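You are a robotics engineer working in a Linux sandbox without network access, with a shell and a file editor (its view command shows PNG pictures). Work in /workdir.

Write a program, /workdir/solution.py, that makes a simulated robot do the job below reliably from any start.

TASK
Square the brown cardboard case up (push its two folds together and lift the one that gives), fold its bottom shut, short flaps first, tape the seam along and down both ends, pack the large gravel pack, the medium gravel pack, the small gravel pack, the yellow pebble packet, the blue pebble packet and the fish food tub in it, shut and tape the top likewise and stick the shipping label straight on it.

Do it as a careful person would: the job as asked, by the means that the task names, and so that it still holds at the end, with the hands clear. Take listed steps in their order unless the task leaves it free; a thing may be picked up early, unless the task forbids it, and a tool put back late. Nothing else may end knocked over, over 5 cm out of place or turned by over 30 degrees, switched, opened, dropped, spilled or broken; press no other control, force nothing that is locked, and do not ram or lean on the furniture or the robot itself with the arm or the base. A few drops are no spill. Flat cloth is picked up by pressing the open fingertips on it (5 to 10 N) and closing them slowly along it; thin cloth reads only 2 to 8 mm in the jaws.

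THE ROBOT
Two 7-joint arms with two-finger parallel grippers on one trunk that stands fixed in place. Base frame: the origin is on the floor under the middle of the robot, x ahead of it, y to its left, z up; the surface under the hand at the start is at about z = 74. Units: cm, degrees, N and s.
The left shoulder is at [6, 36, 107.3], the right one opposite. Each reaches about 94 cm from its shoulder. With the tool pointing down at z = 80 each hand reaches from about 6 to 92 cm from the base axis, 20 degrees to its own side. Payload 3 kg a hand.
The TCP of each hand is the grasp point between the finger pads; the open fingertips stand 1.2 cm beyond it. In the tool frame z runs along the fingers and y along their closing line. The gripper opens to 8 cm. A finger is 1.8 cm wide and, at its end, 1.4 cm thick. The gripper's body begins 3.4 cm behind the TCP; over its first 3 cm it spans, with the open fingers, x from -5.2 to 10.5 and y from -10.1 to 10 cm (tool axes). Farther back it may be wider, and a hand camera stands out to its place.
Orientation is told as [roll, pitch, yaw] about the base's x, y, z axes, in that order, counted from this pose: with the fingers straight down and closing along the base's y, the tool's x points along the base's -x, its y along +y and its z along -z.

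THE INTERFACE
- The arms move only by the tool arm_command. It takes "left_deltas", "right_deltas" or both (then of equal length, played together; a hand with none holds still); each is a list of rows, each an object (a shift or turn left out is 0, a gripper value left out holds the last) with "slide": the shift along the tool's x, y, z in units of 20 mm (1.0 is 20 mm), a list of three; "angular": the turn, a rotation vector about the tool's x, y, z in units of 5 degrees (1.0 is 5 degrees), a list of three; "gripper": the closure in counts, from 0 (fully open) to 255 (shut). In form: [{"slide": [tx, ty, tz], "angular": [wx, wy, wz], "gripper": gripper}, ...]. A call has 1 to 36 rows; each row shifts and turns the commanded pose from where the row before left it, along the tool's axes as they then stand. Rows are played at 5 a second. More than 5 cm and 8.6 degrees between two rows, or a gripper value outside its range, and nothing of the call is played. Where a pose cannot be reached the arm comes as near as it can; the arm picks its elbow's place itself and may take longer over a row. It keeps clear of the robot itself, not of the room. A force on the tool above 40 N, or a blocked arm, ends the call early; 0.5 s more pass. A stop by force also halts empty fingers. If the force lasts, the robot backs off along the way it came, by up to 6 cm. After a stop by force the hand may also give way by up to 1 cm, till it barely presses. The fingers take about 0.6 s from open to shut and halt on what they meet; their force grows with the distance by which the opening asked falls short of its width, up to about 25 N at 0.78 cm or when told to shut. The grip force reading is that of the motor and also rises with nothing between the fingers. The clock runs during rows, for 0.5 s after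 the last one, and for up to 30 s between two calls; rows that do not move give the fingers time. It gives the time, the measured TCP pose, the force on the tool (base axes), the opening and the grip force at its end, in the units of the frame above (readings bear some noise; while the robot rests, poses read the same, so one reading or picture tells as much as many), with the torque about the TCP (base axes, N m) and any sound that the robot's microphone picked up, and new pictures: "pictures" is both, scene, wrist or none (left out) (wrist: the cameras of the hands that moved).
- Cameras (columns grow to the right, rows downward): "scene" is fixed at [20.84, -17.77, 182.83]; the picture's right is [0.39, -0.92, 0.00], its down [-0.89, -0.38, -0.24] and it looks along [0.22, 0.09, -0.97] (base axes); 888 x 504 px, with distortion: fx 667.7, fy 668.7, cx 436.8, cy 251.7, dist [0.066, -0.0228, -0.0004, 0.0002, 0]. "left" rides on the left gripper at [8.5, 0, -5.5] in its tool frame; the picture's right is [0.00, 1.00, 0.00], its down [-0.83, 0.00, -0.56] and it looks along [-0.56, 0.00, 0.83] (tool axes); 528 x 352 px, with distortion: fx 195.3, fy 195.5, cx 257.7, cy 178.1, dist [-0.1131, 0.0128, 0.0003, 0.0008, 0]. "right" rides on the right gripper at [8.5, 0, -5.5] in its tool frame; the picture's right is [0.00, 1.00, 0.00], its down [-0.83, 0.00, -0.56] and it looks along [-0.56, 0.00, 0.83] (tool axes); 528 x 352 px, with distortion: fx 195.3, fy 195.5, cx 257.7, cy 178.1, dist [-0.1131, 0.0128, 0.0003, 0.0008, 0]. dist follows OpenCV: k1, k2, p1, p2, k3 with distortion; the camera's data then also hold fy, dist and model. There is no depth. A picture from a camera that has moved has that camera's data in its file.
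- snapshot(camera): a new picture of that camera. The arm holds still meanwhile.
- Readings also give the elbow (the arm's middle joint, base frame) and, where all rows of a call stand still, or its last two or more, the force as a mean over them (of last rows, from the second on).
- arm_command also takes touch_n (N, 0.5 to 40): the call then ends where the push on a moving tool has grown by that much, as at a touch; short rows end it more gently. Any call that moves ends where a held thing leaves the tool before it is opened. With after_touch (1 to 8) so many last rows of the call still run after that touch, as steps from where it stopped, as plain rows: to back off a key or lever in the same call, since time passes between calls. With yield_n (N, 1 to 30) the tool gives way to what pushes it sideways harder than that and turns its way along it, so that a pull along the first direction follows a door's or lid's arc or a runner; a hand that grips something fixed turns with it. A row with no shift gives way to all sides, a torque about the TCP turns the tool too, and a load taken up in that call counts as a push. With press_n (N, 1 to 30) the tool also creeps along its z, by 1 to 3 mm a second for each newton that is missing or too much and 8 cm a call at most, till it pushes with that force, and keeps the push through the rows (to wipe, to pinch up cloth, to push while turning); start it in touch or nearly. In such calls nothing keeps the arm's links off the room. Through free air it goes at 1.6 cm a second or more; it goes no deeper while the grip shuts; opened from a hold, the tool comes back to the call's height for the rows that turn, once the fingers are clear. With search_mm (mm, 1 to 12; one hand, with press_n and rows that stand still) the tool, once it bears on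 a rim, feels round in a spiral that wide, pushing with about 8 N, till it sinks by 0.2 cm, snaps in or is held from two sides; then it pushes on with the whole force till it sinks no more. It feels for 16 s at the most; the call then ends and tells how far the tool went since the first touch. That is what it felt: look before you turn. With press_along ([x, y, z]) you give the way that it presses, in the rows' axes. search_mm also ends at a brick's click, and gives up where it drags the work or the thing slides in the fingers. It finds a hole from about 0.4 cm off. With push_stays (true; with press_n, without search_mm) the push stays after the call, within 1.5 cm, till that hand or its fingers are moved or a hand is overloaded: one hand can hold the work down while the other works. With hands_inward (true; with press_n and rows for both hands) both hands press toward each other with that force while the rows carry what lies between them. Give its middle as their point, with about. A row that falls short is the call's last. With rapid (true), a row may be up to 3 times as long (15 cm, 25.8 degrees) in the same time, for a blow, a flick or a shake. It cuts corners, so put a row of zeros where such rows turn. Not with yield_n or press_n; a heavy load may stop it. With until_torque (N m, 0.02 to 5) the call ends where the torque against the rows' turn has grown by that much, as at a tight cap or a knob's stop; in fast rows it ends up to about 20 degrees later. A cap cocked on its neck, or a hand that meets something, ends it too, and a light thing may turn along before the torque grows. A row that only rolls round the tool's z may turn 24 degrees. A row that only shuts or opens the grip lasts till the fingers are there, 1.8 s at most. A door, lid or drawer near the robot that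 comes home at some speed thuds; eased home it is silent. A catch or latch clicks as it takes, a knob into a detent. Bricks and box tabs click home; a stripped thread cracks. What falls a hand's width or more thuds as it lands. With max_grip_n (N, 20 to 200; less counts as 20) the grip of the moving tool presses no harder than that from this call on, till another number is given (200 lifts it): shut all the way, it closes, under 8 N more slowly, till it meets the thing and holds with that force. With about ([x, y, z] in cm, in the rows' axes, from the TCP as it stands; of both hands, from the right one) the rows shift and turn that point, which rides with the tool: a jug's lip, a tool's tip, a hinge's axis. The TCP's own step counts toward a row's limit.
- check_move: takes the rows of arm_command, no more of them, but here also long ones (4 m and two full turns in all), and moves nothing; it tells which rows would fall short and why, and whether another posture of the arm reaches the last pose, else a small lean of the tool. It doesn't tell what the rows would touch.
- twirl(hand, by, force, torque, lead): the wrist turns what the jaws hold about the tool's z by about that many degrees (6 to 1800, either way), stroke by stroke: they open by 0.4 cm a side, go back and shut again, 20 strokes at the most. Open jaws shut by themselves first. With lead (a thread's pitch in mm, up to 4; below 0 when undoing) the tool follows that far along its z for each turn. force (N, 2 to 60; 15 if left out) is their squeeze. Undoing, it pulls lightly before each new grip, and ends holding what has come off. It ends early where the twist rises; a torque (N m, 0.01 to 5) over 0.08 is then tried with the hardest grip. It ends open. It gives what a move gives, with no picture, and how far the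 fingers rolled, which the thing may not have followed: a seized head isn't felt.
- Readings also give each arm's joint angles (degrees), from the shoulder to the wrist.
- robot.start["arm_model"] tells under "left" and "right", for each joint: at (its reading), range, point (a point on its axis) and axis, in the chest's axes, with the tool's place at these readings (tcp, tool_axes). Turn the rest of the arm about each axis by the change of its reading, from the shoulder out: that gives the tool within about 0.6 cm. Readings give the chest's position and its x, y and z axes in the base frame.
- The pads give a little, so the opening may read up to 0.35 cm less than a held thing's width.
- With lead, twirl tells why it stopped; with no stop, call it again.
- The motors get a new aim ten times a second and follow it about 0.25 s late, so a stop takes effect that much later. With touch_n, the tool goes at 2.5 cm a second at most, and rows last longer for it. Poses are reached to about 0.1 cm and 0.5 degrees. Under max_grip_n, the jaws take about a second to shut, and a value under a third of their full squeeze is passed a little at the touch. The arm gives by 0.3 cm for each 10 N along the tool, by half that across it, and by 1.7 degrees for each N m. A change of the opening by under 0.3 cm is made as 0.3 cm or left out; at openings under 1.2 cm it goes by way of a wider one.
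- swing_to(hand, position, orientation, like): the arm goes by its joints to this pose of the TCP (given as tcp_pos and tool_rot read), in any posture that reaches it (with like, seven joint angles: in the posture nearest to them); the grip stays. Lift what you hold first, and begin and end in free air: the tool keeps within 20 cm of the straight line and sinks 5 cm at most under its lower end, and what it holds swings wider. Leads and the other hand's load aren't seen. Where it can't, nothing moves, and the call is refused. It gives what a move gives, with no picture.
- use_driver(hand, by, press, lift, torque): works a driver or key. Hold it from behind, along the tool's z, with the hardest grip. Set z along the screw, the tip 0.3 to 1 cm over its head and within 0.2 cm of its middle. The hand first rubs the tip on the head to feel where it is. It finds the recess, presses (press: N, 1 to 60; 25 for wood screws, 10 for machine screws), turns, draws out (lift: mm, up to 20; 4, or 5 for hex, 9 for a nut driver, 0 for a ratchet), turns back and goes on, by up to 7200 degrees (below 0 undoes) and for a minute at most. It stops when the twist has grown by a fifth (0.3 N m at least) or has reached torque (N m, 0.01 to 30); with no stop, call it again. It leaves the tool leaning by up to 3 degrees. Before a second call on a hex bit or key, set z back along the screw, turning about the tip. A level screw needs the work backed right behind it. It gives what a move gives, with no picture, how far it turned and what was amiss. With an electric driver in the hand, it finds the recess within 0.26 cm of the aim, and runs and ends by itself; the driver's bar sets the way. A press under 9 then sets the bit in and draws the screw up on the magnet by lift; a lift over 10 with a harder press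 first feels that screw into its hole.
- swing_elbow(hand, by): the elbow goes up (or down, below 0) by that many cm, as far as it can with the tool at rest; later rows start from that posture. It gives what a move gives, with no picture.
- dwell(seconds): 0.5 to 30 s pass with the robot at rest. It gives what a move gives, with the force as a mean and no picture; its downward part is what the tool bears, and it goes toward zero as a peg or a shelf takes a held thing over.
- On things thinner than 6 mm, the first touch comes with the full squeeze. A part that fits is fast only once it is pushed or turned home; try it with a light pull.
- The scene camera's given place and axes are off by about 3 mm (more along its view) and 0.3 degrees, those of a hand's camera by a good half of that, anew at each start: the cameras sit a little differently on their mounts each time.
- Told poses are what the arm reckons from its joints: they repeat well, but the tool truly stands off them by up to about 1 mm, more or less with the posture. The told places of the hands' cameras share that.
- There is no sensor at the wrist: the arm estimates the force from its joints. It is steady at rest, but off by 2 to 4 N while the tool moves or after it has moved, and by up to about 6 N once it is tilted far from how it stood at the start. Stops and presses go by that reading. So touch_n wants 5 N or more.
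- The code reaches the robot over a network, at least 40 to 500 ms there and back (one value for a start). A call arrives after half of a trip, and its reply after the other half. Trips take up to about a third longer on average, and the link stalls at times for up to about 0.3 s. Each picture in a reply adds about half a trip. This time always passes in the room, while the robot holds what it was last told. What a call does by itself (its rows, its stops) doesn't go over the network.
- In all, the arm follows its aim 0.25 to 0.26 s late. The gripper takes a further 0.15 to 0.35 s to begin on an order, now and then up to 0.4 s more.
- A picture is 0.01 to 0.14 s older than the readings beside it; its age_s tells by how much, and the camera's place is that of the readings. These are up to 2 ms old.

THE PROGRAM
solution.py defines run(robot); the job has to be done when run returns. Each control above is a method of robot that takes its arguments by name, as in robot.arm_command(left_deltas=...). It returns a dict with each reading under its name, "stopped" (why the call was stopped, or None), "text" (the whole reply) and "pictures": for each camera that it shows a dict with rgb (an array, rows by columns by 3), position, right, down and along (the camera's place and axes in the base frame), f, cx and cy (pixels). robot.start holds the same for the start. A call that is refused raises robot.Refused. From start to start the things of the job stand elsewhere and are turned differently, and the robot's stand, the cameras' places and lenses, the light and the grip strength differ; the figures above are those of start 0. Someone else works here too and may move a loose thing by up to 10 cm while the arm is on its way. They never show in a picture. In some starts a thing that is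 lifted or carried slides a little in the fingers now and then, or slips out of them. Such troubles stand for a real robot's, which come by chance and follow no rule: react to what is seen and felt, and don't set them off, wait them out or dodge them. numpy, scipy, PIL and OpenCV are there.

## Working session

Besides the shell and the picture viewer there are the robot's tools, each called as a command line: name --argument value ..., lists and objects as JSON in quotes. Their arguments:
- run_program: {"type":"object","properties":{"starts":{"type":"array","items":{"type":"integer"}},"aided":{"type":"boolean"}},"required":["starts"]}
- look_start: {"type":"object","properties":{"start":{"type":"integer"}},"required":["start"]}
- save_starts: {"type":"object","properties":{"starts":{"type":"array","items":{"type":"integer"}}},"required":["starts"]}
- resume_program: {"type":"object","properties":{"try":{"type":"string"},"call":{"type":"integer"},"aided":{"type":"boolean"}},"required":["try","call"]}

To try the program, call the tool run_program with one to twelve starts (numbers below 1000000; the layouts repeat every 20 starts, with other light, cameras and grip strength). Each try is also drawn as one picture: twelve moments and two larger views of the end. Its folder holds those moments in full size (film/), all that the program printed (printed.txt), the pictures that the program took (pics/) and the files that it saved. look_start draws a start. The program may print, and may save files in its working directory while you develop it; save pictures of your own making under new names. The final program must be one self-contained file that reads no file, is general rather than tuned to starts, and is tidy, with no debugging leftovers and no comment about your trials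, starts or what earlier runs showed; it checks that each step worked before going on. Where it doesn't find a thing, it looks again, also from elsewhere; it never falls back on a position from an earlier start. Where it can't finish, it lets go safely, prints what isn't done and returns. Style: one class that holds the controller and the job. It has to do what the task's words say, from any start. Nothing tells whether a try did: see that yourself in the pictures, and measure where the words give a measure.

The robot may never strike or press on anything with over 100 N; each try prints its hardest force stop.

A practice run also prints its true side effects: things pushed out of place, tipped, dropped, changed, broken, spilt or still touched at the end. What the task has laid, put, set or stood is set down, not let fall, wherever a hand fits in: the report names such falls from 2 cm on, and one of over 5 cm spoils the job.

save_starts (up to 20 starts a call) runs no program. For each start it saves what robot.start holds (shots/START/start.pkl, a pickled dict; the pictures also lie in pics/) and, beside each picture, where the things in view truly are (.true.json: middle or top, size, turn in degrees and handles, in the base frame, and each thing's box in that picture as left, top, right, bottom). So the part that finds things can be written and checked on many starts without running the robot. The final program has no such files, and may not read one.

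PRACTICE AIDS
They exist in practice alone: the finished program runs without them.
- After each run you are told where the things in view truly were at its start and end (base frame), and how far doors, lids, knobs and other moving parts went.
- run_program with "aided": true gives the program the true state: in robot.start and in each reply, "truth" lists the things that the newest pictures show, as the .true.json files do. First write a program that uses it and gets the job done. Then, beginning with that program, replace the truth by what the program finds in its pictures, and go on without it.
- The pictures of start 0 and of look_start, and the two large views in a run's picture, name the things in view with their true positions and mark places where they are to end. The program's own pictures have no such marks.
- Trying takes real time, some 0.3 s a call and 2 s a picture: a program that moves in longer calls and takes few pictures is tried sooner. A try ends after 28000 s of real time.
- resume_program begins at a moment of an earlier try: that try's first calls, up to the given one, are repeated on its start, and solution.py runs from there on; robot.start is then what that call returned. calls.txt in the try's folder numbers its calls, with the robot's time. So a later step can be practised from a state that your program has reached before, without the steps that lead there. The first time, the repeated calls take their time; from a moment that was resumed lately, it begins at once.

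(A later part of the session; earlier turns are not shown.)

```bash
cd /workdir; cat src/g_tape.py
```

```text
    # ---- taping ----

    @staticmethod
    def on_handle(gun, back=0.0, up=0.0):
        """The grasp of the lying tape gun, slanted so that the handle's end bears on the hand."""
        return tool_at(gun, (-3.2, -1.7, 2.9 + up), ry(-21) @ DOWN, (0, 0, back))

    def topple_gun(self, stance):
        """Take the tape gun, which stands on edge, by its roll and tip it over: onto its right side,
        unless that takes it far from its place."""
        roll, pitch, _ = stance
        hub = local(self.gun, gun_at(self.gun, stance)[0][1].mean(axis=0)) + vec(0, 0.2 * sin(roll), 0)
        way = sin(roll) if sin(roll) * local(self.gun, (*self.gun_place[:2], TABLE))[1] > -8 else -sin(roll)
        foot = vec(0, 2.4 * way, 0)

        def hand(back, tilt=0.0):
            tip = rx(-tilt * way)
            return tool_at(self.gun, foot + tip @ (hub - foot), tip @ ry(min(pitch, 37)) @ DOWN, (0, 0, 3.8 + back))

        self.swing('right', hand(12))
        self.gun, _ = fit(weigh(self.look('right'), vivid), functools.partial(gun_at, stance=stance), self.gun, (1, 1, 4))
        self.go('right', hand(12), hand(5), grip=OPEN, step=2)
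        if self.go('right', hand(0), step=0.25, touch_n=12):
            raise Trouble('the fingers came down on the tape gun')
        self.grip('right', SHUT)
        self.go('right', *[hand(0, tilt) for tilt in (10, 20, 30, 38, 45)], step=0.7, turn=3)
        self.grip('right', closure(7))
        with contextlib.suppress(Short):
            self.go('right', hand(4, 45), moved(hand(6, 45), 0, 0, 12), step=1.5)

    def relay_gun(self, roll):
        """Lift the tape gun by the end of its handle until it hangs, and lay it in its place, right side up."""
        def hand(site, roll, rise, lean=0.0, lift=0.0):
            return tool_at(site, (15 - 28 * cos(rise), -1.7 * cos(roll), 2.9 + 27 * sin(rise) + lift),
                           ry(-lean) @ rz(roll) @ DOWN)

        gun, place = self.gun, self.gun_place
        self.swing('right', hand(gun, roll, 0, lift=12))
        self.go('right', hand(gun, roll, 0, lift=4), grip=closure(6))
        self.go('right', hand(gun, roll, 0), step=0.5, touch_n=12)
        self.grip('right', SHUT)
        if not self.holds_gun():
            raise Trouble('the tape gun is not in the fingers')
        self.go('right', *[hand(gun, roll, rise) for rise in (15, 30, 45, 60)], hand(gun, roll, 60, lift=7), step=2)
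        over = hand(place, 0, 60, lift=9)[0]
        yaws = np.linspace(wrap(gun[2] + roll + 25) - 25, place[2], 4)
        self.go('right', *[(over, rz(yaw) @ DOWN) for yaw in yaws], hand(place, 0, 70, 45, 6), step=2, turn=6)
        self.go('right', *[hand(place, 0, rise, 0.65 * rise) for rise in (70, 60, 45, 30, 15, 5)], step=1.5)
        self.go('right', hand(place, 0, 0, lift=-0.3), step=0.5, touch_n=10)
        self.grip('right', closure(5))
        self.go('right', hand(place, 0, 0, lift=14), step=2)
        self.gun = place

    def ready_gun(self):
        """Find the tape gun and see to it that it lies as it should."""
        for _ in range(4):
            stance = self.find_gun()
            roll = stance[0]
            self.gun_place = self.gun_place or tuple(self.gun)
            if abs(roll) == 90:
                self.topple_gun(stance)
            elif roll or abs(wrap(self.gun[2] - self.gun_place[2])) > 45:
                self.relay_gun(roll)
            else:
                return
        raise Trouble('the tape gun does not lie as it should')

    def take_gun(self):
        gun = self.gun
        self.swing('right', self.on_handle(gun, 12, 14), [-35, 0, 0, 125, 0, 55, -45])
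        self.go('right', self.on_handle(gun, 12), self.on_handle(gun, 4), grip=OPEN)
        self.confirm('tape gun', ('right',), vivid, lambda p: placed(p, GUN), gun, 0.14, 2.0)
        if self.go('right', self.on_handle(gun), step=0.5, touch_n=12):
            raise Trouble('the fingers met the tape gun too early')
        self.grip('right', SHUT)
        if not self.holds_gun():
            raise Trouble('the tape gun is not in the fingers')
        self.go('right', self.on_handle(gun, up=3), step=0.7)
        self.go('right', self.on_handle(gun, up=24), step=2)

    def check_gun(self):
        sag = gun_sag(self.look('right')[0], self.pose('right'))
        if sag is None or abs(sag) > 1.3:
            raise Trouble('the tape gun does not sit right in the fingers')
        self.sag, self.unloaded = sag, self.force('right')

    def return_gun(self, height):
        """Lay the tape gun back. The hand comes down from this height on an arc about the gun's nose, which may hang low."""
        def lowered(angle):
            ahead = rz(place[2]) @ vec(min(10, 27.6 * (1 - cos(angle))), 0, 0)
            return moved(self.on_handle(place, up=27.6 * sin(angle)), *ahead)

        place = self.gun_place
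        angles = [angle for angle in (70, 50, 40, 30, 20, 10, 4) if 27.6 * sin(angle) <= height]
        self.go('right', lowered(angles[0]), step=2, turn=5)
        self.go('right', *map(lowered, angles[1:]), step=0.8, persist=True)
        self.go('right', self.on_handle(place, up=-0.3), step=0.4, touch_n=8)
        self.grip('right', closure(4))
        self.go('right', self.on_handle(place, 6), step=1.5, grip=OPEN)
        self.go('right', self.on_handle(place, 12, 14))
        self.gun = place

    def on_seam(self, z):
        """The left hand with one finger over each long flap."""
        return tool_at(self.site, (0, 8, z), rx(-20) @ rz(-90) @ DOWN, (0.9, 0, TIP))

    def over_seam(self, top):
        self.swing('left', self.on_seam(top + 14), [-45, 15, 0, 100, 0, 60, 45])

    def hold_seam(self, top):
        self.over_seam(top)
        self.go('left', self.on_seam(top + 7), grip=OPEN)
        self.go('left', self.on_seam(top + 0.1), step=0.7)
        self.go('left', self.on_seam(top - 0.5), step=0.2)

    def roller(self, top, y, z, slope):
        """The right hand with the gun's roller at y along the seam and z over it, the handle at this slope."""
        gun = np.column_stack([(0, cos(slope), -sin(slope)), (0, sin(slope), cos(slope)), (1, 0, 0)])
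        return tool_at(self.site, vec(0, y, top + z + 0.25) + gun @ vec(-17.3, 3.35, self.sag - 0.7), gun @ ry(-21) @ DOWN)

    def bear_on(self, pose, first, last, step):
        """Go on from pose(first) in small steps until the tape is heard to take or the roller bears hard.
        Returns where that was, or first if neither happened."""
        before = self.rips
        for value in np.arange(first, last, step):
            self.go('right', pose(value), step=0.4, turn=2)
            if self.rips > before or np.linalg.norm(self.force('right') - self.unloaded) > 11:
                return value
        return first

    def tack(self, top):
        """Join the long flaps with a short piece of tape, so that the left hand can let go of them."""
        roller = functools.partial(self.roller, top)
        self.go('right', roller(-16, 6, 55), step=3, turn=6)
        self.check_gun()
        self.go('right', roller(-2, 6, 55), roller(-2, 2.5, 55), step=2)
        before = self.rips
        z = self.bear_on(lambda z: roller(-2, z, 55), 1.1, -0.3, -0.2)
        for y in (-6, -10):
            z = self.bear_on(lambda z: roller(y, z, 55), z - 0.1, -0.5, -0.2)
        self.go('right', roller(-10, 11, 55), step=1)
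        self.go('right', roller(-14, 7, 55), step=2)
        if self.rips < before + 3:
            raise Trouble('the tape did not take')
        self.shift('left', 0, 0, 8, step=2)

    def run_tape(self, top):
        """Run a strip up the left end, along the seam and down the right end, while the left hand steadies the case."""
        roller, end = functools.partial(self.roller, top), HALF_LENGTH

        def steady(x, z):
            return tool_at(self.site, (x, 8, top + z), rz(-30) @ ry(-55) @ DOWN, (0.9, 0, TIP))

        def corner(angle, radius, slope):
            return roller(end - 0.3 + radius * cos(angle), radius * sin(angle) - 0.3, slope)

        self.go('right', roller(-14, 7, 55), step=3, turn=6)
        self.check_gun()
        self.go('left', steady(-6.3, 8), steady(-6.3, 1), step=2, grip=SHUT)
        self.go('left', steady(-6.3, -0.9), step=0.2)
        self.go('right', roller(10, 6, 70), roller(15, 2, 82), roller(15, -5, 83), step=2, turn=5)
        y = self.bear_on(lambda y: roller(y, -5, 83), end, end - 1, -0.4)
        y = self.bear_on(lambda y: roller(y, -3, 79), y, end - 1, -0.4)
        self.go('right', roller(y, -1, 68), step=0.4, turn=2)
        self.go('right', corner(0, 0.7, 62), corner(30, 1, 58), corner(60, 1, 55), corner(90, 0.85, 55), step=0.3, turn=3)
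        z = 0.55
        for y in (10.5, 9, 7, 3, -1, -5, -9):
            z = self.bear_on(lambda z: roller(y, z, 50), z, -0.3, -0.2)
        self.go('right', roller(-12, z, 50), step=1)
        # The left hand moves into the line of the push that is to come.
        self.go('left', steady(-6.3, 1.2), steady(-0.5, 1.2), step=0.7)
        self.go('left', steady(-0.5, -0.8), step=0.2)
        self.go('right', roller(-end - 1, 1, 40), roller(-end - 2, 0, 25), roller(-end - 2, -1, 12), step=0.7, turn=5)
        y = -end - 1.4
        for z in (-1.3, -3.4, -5.5):
            y = self.bear_on(lambda y: roller(y, z, 12), y, 0.3 - end, 0.15)
        self.go('right', roller(-end - 3, -5, 20), roller(-22, max(1, 14.5 - top), 5), step=1)
        self.go('left', steady(-0.5, 10), step=2)

    def holds_gun(self):
        return 1.7 < self.width('right') < 2.7

    def use_gun(self, top, works):
        """Do the works with the tape gun and lay it back. If it shifts in the fingers or leaves them, take it anew."""
        def use():
            self.take_gun()
            while works:
                works[0](top)
                works.pop(0)
            self.return_gun(18)
            self.ready_gun()
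            if np.any(abs(wrap(vec(*self.gun) - self.gun_place)) > (3, 3, 20)):
                raise Trouble('the tape gun is not back in its place')

        def recover():
            if self.tack in works:
                self.shift('left', 0, 0, 1, step=0.3)
                self.adopt('left')
                self.go('left', self.on_seam(top - 0.5), step=0.2)
            else:
                self.rise('left', TABLE + top + 10)
            self.let_go_right()
            self.ready_gun()

        self.ready_gun()
        self.retry(use, 7, recover)

    def let_go_right(self):
        if self.holds_gun():
            self.rise('right', self.ALOFT)
            self.return_gun(28)
        else:
            self.back_out('right')

    def seal(self, top, shut, state):
        """Tape the end that is up. shut() closes its flaps and leaves the left hand on them."""
        bare = 2 * HALF_LENGTH
        for _ in range(3):
            if bare > HALF_LENGTH:
                shut()
                self.use_gun(top, [self.tack, self.run_tape])
            else:
                self.over_seam(top)
                self.use_gun(top, [self.run_tape])
            bare, legs = tape_lengths(self.find_case(**state), self.site, top)
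            print('Tape: %.1f cm of the seam are bare, and it runs %.1f and %.1f cm down the ends.' % (bare, *legs))
            if bare <= 0.5 and min(legs) >= 5:
                return
        raise Trouble('the tape does not cover the seam and both ends')
```

```bash
cd /workdir; cat src/h_pack.py; cat src/b_ctrl.py
```

```text
    # ---- packing ----

    @staticmethod
    def grasp_yaw(name, site):
        """Which way the hand faces to take one of the goods. Near the shoulder it is turned round,
        so that it leans outward and the arm need not fold up."""
        size, _, pitch = GOODS[name][:3]
        yaw = wrap(site[2] - 70, 180) + 70 if size[0] > size[1] else 15
        room = [np.linalg.norm(world((*site[:2], way), (-21 * sin(pitch), 0, 0))[:2] - (6, 36)) for way in (yaw, yaw + 180)]
        return yaw + 180 if room[0] < min(33, room[1] - 3) else yaw

    def on_goods(self, name, above=0.0, roll=0.0):
        """The grasp of one of the goods: by its sides, near its top and clear of the tray's rim.
        Higher up the hand always leans outward."""
        size, _, pitch = GOODS[name][:3]
        pitch = 5 if roll else pitch
        z = max(TRAY_FLOOR + size[2] - 0.5 - abs(roll) / 40, 2.7 + 0.9 * sin(pitch))
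        if self.grasp[2] < 160:
            pitch -= (pitch + 8) * ramp(above, 6.5, 14)
        return tool_at(self.grasp, (0, 0, z + above), rx(roll) @ ry(-pitch) @ rz(180) @ DOWN)

    def carry(self, *poses, **options):
        """Lead the left hand on. If it has to turn round first, it does so the way that its wrist can."""
        p, rot = self.aim['left']
        if angle_between(rot, poses[0][1]) > 130:
            halfway = min((rz(a) @ rot for a in (90, -90)), key=lambda r: angle_between(r, rz(-90) @ DOWN))
            poses = ((p + poses[0][0]) / 2, halfway), *poses
        self.go('left', *poses, **options)

    def find_goods(self, name):
        """Bring the open hand over one of the goods, looking again from there and, if it is gone, all round.
        Returns the last view, or None if the thing is nowhere on the table."""
        case = placed(self.site, case_shape(**self.case))
        rest, size = list(GOODS)[list(GOODS).index(name):], GOODS[name][0]
        lookouts = [(self.edge + 16, y) for y in (18, 0, -16)]
        for _ in range(8):
            before = self.goods.get(name)
            if before is not None:
                yaw = self.grasp_yaw(name, before)
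                self.grasp = *before[:2], yaw
                self.carry(self.on_goods(name, 22), self.on_goods(name, 14), grip=OPEN, step=3)
            elif lookouts:
                self.rise('left', TABLE + 34)
                self.carry((vec(*lookouts.pop(0), TABLE + 34), ry(-15) @ rz(180) @ DOWN), grip=OPEN)
            else:
                break
            view, = self.look('left')
            site = self.spot_goods(view, rest, case).get(name)
            if site is None:
                self.goods.pop(name, None)
                continue
            self.goods[name] = site
            if before is not None and np.linalg.norm(site[:2] - before[:2]) < 2.5:
                self.grasp = *site[:2], yaw + wrap(site[2] - yaw, 180) * (size[0] > size[1])
                return view
        return None

    def look_into_case(self):
        """The tones of the case's inside, seen from above, at 16 points to the square cm."""
        self.rise('left', TABLE + 25)
        self.carry(tool_at(self.site, (-8, 0, 24), ry(-10) @ rz(180) @ DOWN), grip=OPEN, step=3)
        view, = self.look('left')
        grid = np.meshgrid(np.arange(-7.5, 7.6, 0.25), np.arange(-11.5, 11.6, 0.25), 3.0)
        return sample(view, view['tone'], placed(self.site, [np.concatenate(grid, axis=2)])[0])

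    def lies_in_case(self, name):
        """Whether something of this thing's size has been added to the case's contents."""
        now, size = self.look_into_case(), GOODS[name][0]
        if changed_points(self.contents, now) / 16 < 0.3 * size[0] * size[1]:
            return False
        self.contents = now
        return True

    def make_room(self):
        """A finger has come down on a neighbour of the thing to be taken: feel which one, and slide that neighbour away."""
        before, across = vec(*self.reply['left_torque']), self.aim['left'][1][:, 1] * (1, 1, 0)
        self.shift('left', 0, 0, -0.35, step=0.2)
        side = np.sign(np.cross(across, (0, 0, 1)) @ (vec(*self.reply['left_torque']) - before))
        self.shift('left', *(1.4 * side * across), step=0.3, grip=OPEN)

    def pick(self, name, view):
        """Where the washing tub stands under an end of the hand's body, that end is tilted up."""
        site, (size, colour) = self.goods[name], GOODS[name][:2]
        ends = placed(self.grasp, [block((-3, -1, 1, 3), (10 * s, 11.5 * s), (1,))[None] for s in (1, -1)])
        roll = 13 * np.sign(np.subtract(*[np.sum(sample(view, pink(view['tone']), end) > 0) for end in ends]))
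        if self.go('left', self.on_goods(name, 4.5, roll), grip=closure(size[1] + 1.8), step=1, turn=4, touch_n=12):
            raise Trouble('the hand came down on something')
        view, = self.look('left')
        found, quality = settle(view, np.float32(np.where(view['seen'], colour(view['tone']), np.nan)), size, site, (4, 4))
        self.same_place(name, site, found, quality > 0.12)
        if self.go('left', self.on_goods(name, 0, roll), step=0.5, touch_n=10):
            if self.aim['left'][0][2] > self.on_goods(name, 0.4, roll)[0][2]:
                self.make_room()
            raise Trouble('the fingers came down on something')
        if not size[2] - 0.6 < self.grip('left', SHUT) < size[1] + 0.4:
            raise Trouble('the %s is not in the fingers' % name)
        self.held = name
        self.go('left', self.on_goods(name, 2, roll), step=1)
        self.go('left', self.on_goods(name, 6.5), step=2)

    def place(self, name):
        """Carry the held thing low to the case, over its flap, and set it down inside.
        To reach the ends of the case the hand tilts its fingers outward."""
        size, _, pitch, roll, spot = GOODS[name]
        x, y, z = local(self.site, self.aim['left'][0])
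        level = ry(-pitch) @ rz(180) @ DOWN

        def inside(z):
            return tool_at(self.site, (spot[0], spot[1], z), rx(roll) @ level)

        beside = [tool_at(self.site, (x, 33, z + 1), level)] if y > 33 else []
        over = tool_at(self.site, (x / 2, 24, 20.5), level) if y > 28 else (world(self.site, (x, y, 22)), self.aim['left'][1])
        self.carry(*beside, over, tool_at(self.site, (spot[0], 12, 20.5), level), inside(19), step=3)
        self.go('left', inside(spot[2] + 4), step=2.5)
        if not self.holds_goods():
            raise Trouble('the %s has left the fingers' % name)
        self.go('left', inside(spot[2]), step=0.4, touch_n=12)
        self.held = None
        self.grip('left', closure(size[1] + 0.9))
        p, rot = self.aim['left']
        self.go('left', (p - 2.5 * rot[:, 2], rot), step=0.8)
        self.go('left', inside(25), step=3)

    def holds_goods(self):
        return self.held is not None and 2 < self.width('left') < GOODS[self.held][0][1] + 0.4

    def let_go_left(self):
        """Open the left hand. If it holds one of the goods, set that back first."""
        if self.holds_goods():
            self.face_tray()
            self.carry(self.on_goods(self.held, 20), self.on_goods(self.held, 4), step=3)
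            self.go('left', self.on_goods(self.held), step=0.4, touch_n=12)
        self.held = None
        self.back_out('left')

    def face_tray(self):
        self.swing('left', (vec(self.edge + 18, self.site[1] + 38, 105), rz(180) @ DOWN), [-10, 10, 0, 120, 0, 60, -150])

    def pack(self, name):
        def once():
            view = self.find_goods(name)
            if view:
                self.pick(name, view)
                self.place(name)
            if not self.lies_in_case(name):
                raise Trouble('the %s is not %s' % (name, 'seen in the case' if view else 'found'))

        def recover():
            self.let_go_left()
            self.face_tray()

        self.retry(once, 6, recover)
        self.goods.pop(name, None)

class Packer:
    HOME = {'left': (vec(34, 20, 116), DOWN), 'right': (vec(34, -48, 116), DOWN)}
    ALOFT = 116
    EASY = [0, -15, 0, 135, 0, 60, 0]   # a posture far from all joint limits

    def __init__(self, robot):
        self.robot = robot
        self.reply = robot.start
        self.aim = {}
        self.adopt('left', 'right')
        self.table = {}                     # the table's tone in each hand's camera
        self.edge = None                    # the x of the table's near edge
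        self.site = self.gun = self.label = None    # where the case, the tape gun and the label were last seen
        self.bench = self.gun_place = None          # where the case is worked on, and where the gun belongs
        self.case = {'turns': 1, 'bottom': (0, 0), 'top': (0, 0)}
        self.shear = 0.0                    # how far the case's walls are out of square
        self.sag = 0.0                      # how far the held tape gun's nose is out of line
        self.unloaded = vec(0, 0, 0)        # the force reading with the tape gun in free air
        self.rips = 0                       # how often tape was heard coming off its roll
        self.held = self.grasp = None       # which of the goods is in the left hand, and the site it was taken at
        self.contents = None                # how the inside of the case looked after the last thing went in
        self.goods = {}                     # the sites of the goods that are still to be packed

    # ---- controller ----

    def pose(self, hand):
        turn = Rotation.from_euler('xyz', self.reply[hand + '_tool_rot'], degrees=True).as_matrix()
        return vec(*self.reply[hand + '_tcp_pos']), turn @ DOWN

    def force(self, hand):
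        return vec(*self.reply[hand + '_contact_force'])

    def width(self, hand):
        return self.reply[hand + '_width']

    def squeeze(self):
        """How hard the hands push toward each other."""
        return np.linalg.norm(self.force('left')[:2] - self.force('right')[:2]) / 2

    def adopt(self, *hands):
        """Take the measured pose as the commanded one, as the robot does after a stop."""
        for hand in hands:
            self.aim[hand] = self.pose(hand)

    def rows(self, ways, step, turn, grips):
        """Cut the hands' ways into equal numbers of rows."""
        rows = {hand: [] for hand in ways}
        for poses in zip(*ways.values()):
            legs = dict(zip(ways, poses))
            n = max(max(1, math.ceil(np.linalg.norm(p - self.aim[hand][0]) / step),
                        math.ceil(angle_between(self.aim[hand][1], rot) / turn))
                    for hand, (p, rot) in legs.items())
            for hand, (p, rot) in legs.items():
                p0, now = self.aim[hand]
                spin = Rotation.from_matrix(now.T @ rot).as_rotvec() / n
                for _ in range(n):
                    row = {'slide': (now.T @ (p - p0) / n / 2).tolist(),
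                           'angular': (np.degrees(spin) / 5).tolist()}
                    if grips.get(hand) is not None:
                        row['gripper'] = int(grips[hand])
                    rows[hand].append(row)
                    now = now @ Rotation.from_rotvec(spin).as_matrix()
                self.aim[hand] = (np.array(p, float), now)
        return rows

    def move(self, ways, step=4.0, turn=8.0, grips=None, persist=False, **options):
        """Lead the hands through lists of poses. Tells whether a touch ended the move.
        With persist, the move is taken up once more after a jolt that leaves no lasting force."""
        rows = self.rows(ways, step, turn, grips or {})
        count = len(next(iter(rows.values())))
        for i in range(0, count, 36):
            self.reply = self.robot.arm_command(
                **{hand + '_deltas': r[i:i + 36] for hand, r in rows.items()}, **options)
            self.rips += sum(line.count('rip') for line in self.reply['text'].split('\n') if line.startswith('heard'))
            why = self.reply['stopped']
            if why:
                if 'touch_n' in options and 'as was asked' in why:
                    self.adopt(*ways)
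                    return True
                self.adopt('left', 'right')
                if persist and all(np.linalg.norm(self.force(hand)) < 20 for hand in ways):
                    gaps = [[np.linalg.norm(p - self.aim[hand][0]) for p, _ in way] for hand, way in ways.items()]
                    rest = {hand: way[np.argmin(np.sum(gaps, axis=0)):] for hand, way in ways.items()}
                    return self.move(rest, step, turn, grips, **options)
                raise Trouble(why.split(';')[0])
        for hand in ways:
            (p, rot), (p1, rot1) = self.pose(hand), self.aim[hand]
            if 'press_n' in options or 'yield_n' in options:
                self.adopt(hand)
            elif np.linalg.norm(p - p1) > 1 + 0.05 * np.linalg.norm(self.force(hand)) or angle_between(rot, rot1) > 6:
                self.adopt(hand)
                raise Short('the %s hand fell short of its aim' % hand)
        return False

    def go(self, hand, *poses, grip=None, **options):
        return self.move({hand: list(poses)}, grips={hand: grip}, **options)

    def both(self, *pairs, grip=None, **options):
        """Lead both hands through pairs of poses (left, right)."""
        return self.move({'left': [p[0] for p in pairs], 'right': [p[1] for p in pairs]},
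                         grips={'left': grip, 'right': grip}, **options)

    def shift(self, hand, *by, **options):
        return self.go(hand, moved(self.aim[hand], *by), **options)

    def rise(self, hand, z, step=2.0):
        """Lift a hand straight up to a height, or as far toward it as the arm reaches."""
        if self.aim[hand][0][2] < z - 1:
            with contextlib.suppress(Short):
                self.shift(hand, 0, 0, z - self.aim[hand][0][2], step=step)

    def grip(self, hand, closure, **options):
        self.reply = self.robot.arm_command(**{hand + '_deltas': [{'gripper': int(closure)}] * 3}, **options)
        return self.width(hand)

    def swing(self, hand, pose, like=None):
        """Take up a posture high above the work, then come down to the pose.
        Where the arm finds no way there, it swings to a place farther to its own side."""
        self.rise(hand, self.ALOFT, 4)
        angles = Rotation.from_matrix(pose[1] @ DOWN.T).as_euler('xyz', degrees=True).tolist()
        side = dict(SIDES)[hand]
        shoulder = vec(6, 36 * side)
        x, y = shoulder + (pose[0][:2] - shoulder) * min(1.0, 62 / np.linalg.norm(pose[0][:2] - shoulder))
        for aside in (0, 4, 10, 18):
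            with contextlib.suppress(self.robot.Refused):
                self.reply = self.robot.swing_to(hand=hand, position=[x, y + aside * side, max(pose[0][2], self.ALOFT)],
                                                 orientation=angles, like=[float(q) for q in like or self.EASY])
                self.adopt(hand)
                if self.reply['stopped']:
                    raise Trouble(self.reply['stopped'].split(';')[0])
                break
        self.go(hand, pose)

    def home(self, *hands):
        for hand in hands or self.HOME:
            self.swing(hand, self.HOME[hand])

    def wait(self, seconds):
        self.reply = self.robot.dwell(seconds=seconds)

    def back_out(self, *hands):
        """Open the hands and lift them clear."""
        for hand in hands:
            self.grip(hand, OPEN)
            with contextlib.suppress(Trouble):
                self.shift(hand, 0, 0, max(2.0, min(14.0, self.ALOFT - self.aim[hand][0][2])), step=2)
            self.adopt(hand)

    @staticmethod
    def retry(step, tries, recover):
        """Do a step; where it fails, recover and do it again."""
        for attempt in range(tries):
            try:
                if attempt:
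                    recover()
                return step()
            except Trouble as trouble:
                if attempt == tries - 1:
                    raise
                print('Trying again, as %s.' % trouble)
```

```bash
cd /workdir; ls runs/137_start305 runs/137_start305/film; wc -l runs/137_start305/calls.txt; tail -40 runs/137_start305/calls.txt | cut -c1-330
```

```text
runs/137_start305:
calls.txt
film
film.png
pics
printed.txt
solution.py

runs/137_start305/film:
00_0s.png
01_19s.png
02_43s.png
03_65s.png
04_82s.png
05_117s.png
06_151s.png
07_191s.png
08_226s.png
09_271s.png
10_340s.png
11_395s.png
182 runs/137_start305/calls.txt
143 324.9 s arm_command
144 326.5 s arm_command
145 328.5 s arm_command
146 331.3 s arm_command
147 334.3 s arm_command
148 337.1 s arm_command
149 340.1 s arm_command
150 341.5 s arm_command
151 344.7 s arm_command
152 347.5 s arm_command
153 352.7 s arm_command
154 353.9 s arm_command
155 355.9 s arm_command
156 357.9 s arm_command
157 359.0 s arm_command
158 360.1 s arm_command
159 361.0 s arm_command
160 362.0 s arm_command
161 363.0 s arm_command
162 364.0 s arm_command
163 365.0 s arm_command
164 366.0 s arm_command
165 367.0 s arm_command
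166 368.0 s arm_command
167 368.9 s arm_command
168 372.7 s arm_command
169 374.7 s arm_command
170 376.0 s arm_command
171 377.2 s arm_command
172 378.5 s arm_command
173 379.8 s arm_command
174 381.2 s arm_command
175 382.6 s arm_command
176 384.0 s arm_command
177 386.1 s arm_command
178 388.3 s arm_command
179 391.4 s swing_to
180 392.5 s arm_command
181 393.5 s arm_command
182 394.7 s swing_to
```

```bash
cd /workdir; wc -l runs/137_start308/calls.txt; tail -60 runs/137_start308/calls.txt | cut -c1-260
```

```text
512 runs/137_start308/calls.txt
453 986.4 s snapshot
454 988.9 s arm_command
455 990.8 s arm_command
456 992.5 s arm_command
457 995.5 s arm_command
458 999.5 s arm_command
459 999.9 s snapshot
460 1002.7 s arm_command
461 1004.3 s arm_command
462 1005.2 s arm_command
463 1008.1 s arm_command
464 1011.0 s arm_command
465 1014.0 s arm_command
466 1015.2 s arm_command
467 1016.9 s arm_command
468 1017.8 s arm_command
469 1018.0 s snapshot
470 1021.5 s arm_command
471 1024.2 s arm_command
472 1029.9 s arm_command
473 1032.0 s arm_command
474 1033.9 s arm_command
475 1036.6 s arm_command
476 1040.5 s arm_command
477 1042.9 s arm_command
478 1043.8 s arm_command
479 1045.3 s arm_command
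480 1047.2 s arm_command
481 1050.0 s arm_command
482 1053.0 s arm_command
483 1055.7 s arm_command
484 1058.4 s arm_command
485 1059.9 s arm_command
486 1063.0 s arm_command
487 1065.7 s arm_command
488 1070.8 s arm_command
489 1072.0 s arm_command
490 1072.9 s arm_command
491 1073.8 s arm_command
492 1074.7 s arm_command
493 1076.6 s arm_command
494 1077.5 s arm_command
495 1079.4 s arm_command
496 1082.9 s arm_command
497 1084.7 s arm_command
498 1087.8 s arm_command
499 1089.8 s arm_command
500 1091.0 s arm_command
501 1092.2 s arm_command
502 1093.7 s arm_command
503 1096.6 s arm_command
504 1098.3 s arm_command
505 1100.2 s arm_command
506 1102.4 s arm_command
507 1103.5 s arm_command
508 1107.5 s swing_to
509 1108.5 s arm_command
510 1109.3 s arm_command
511 1114.0 s swing_to
512 1114.9 s arm_command
```

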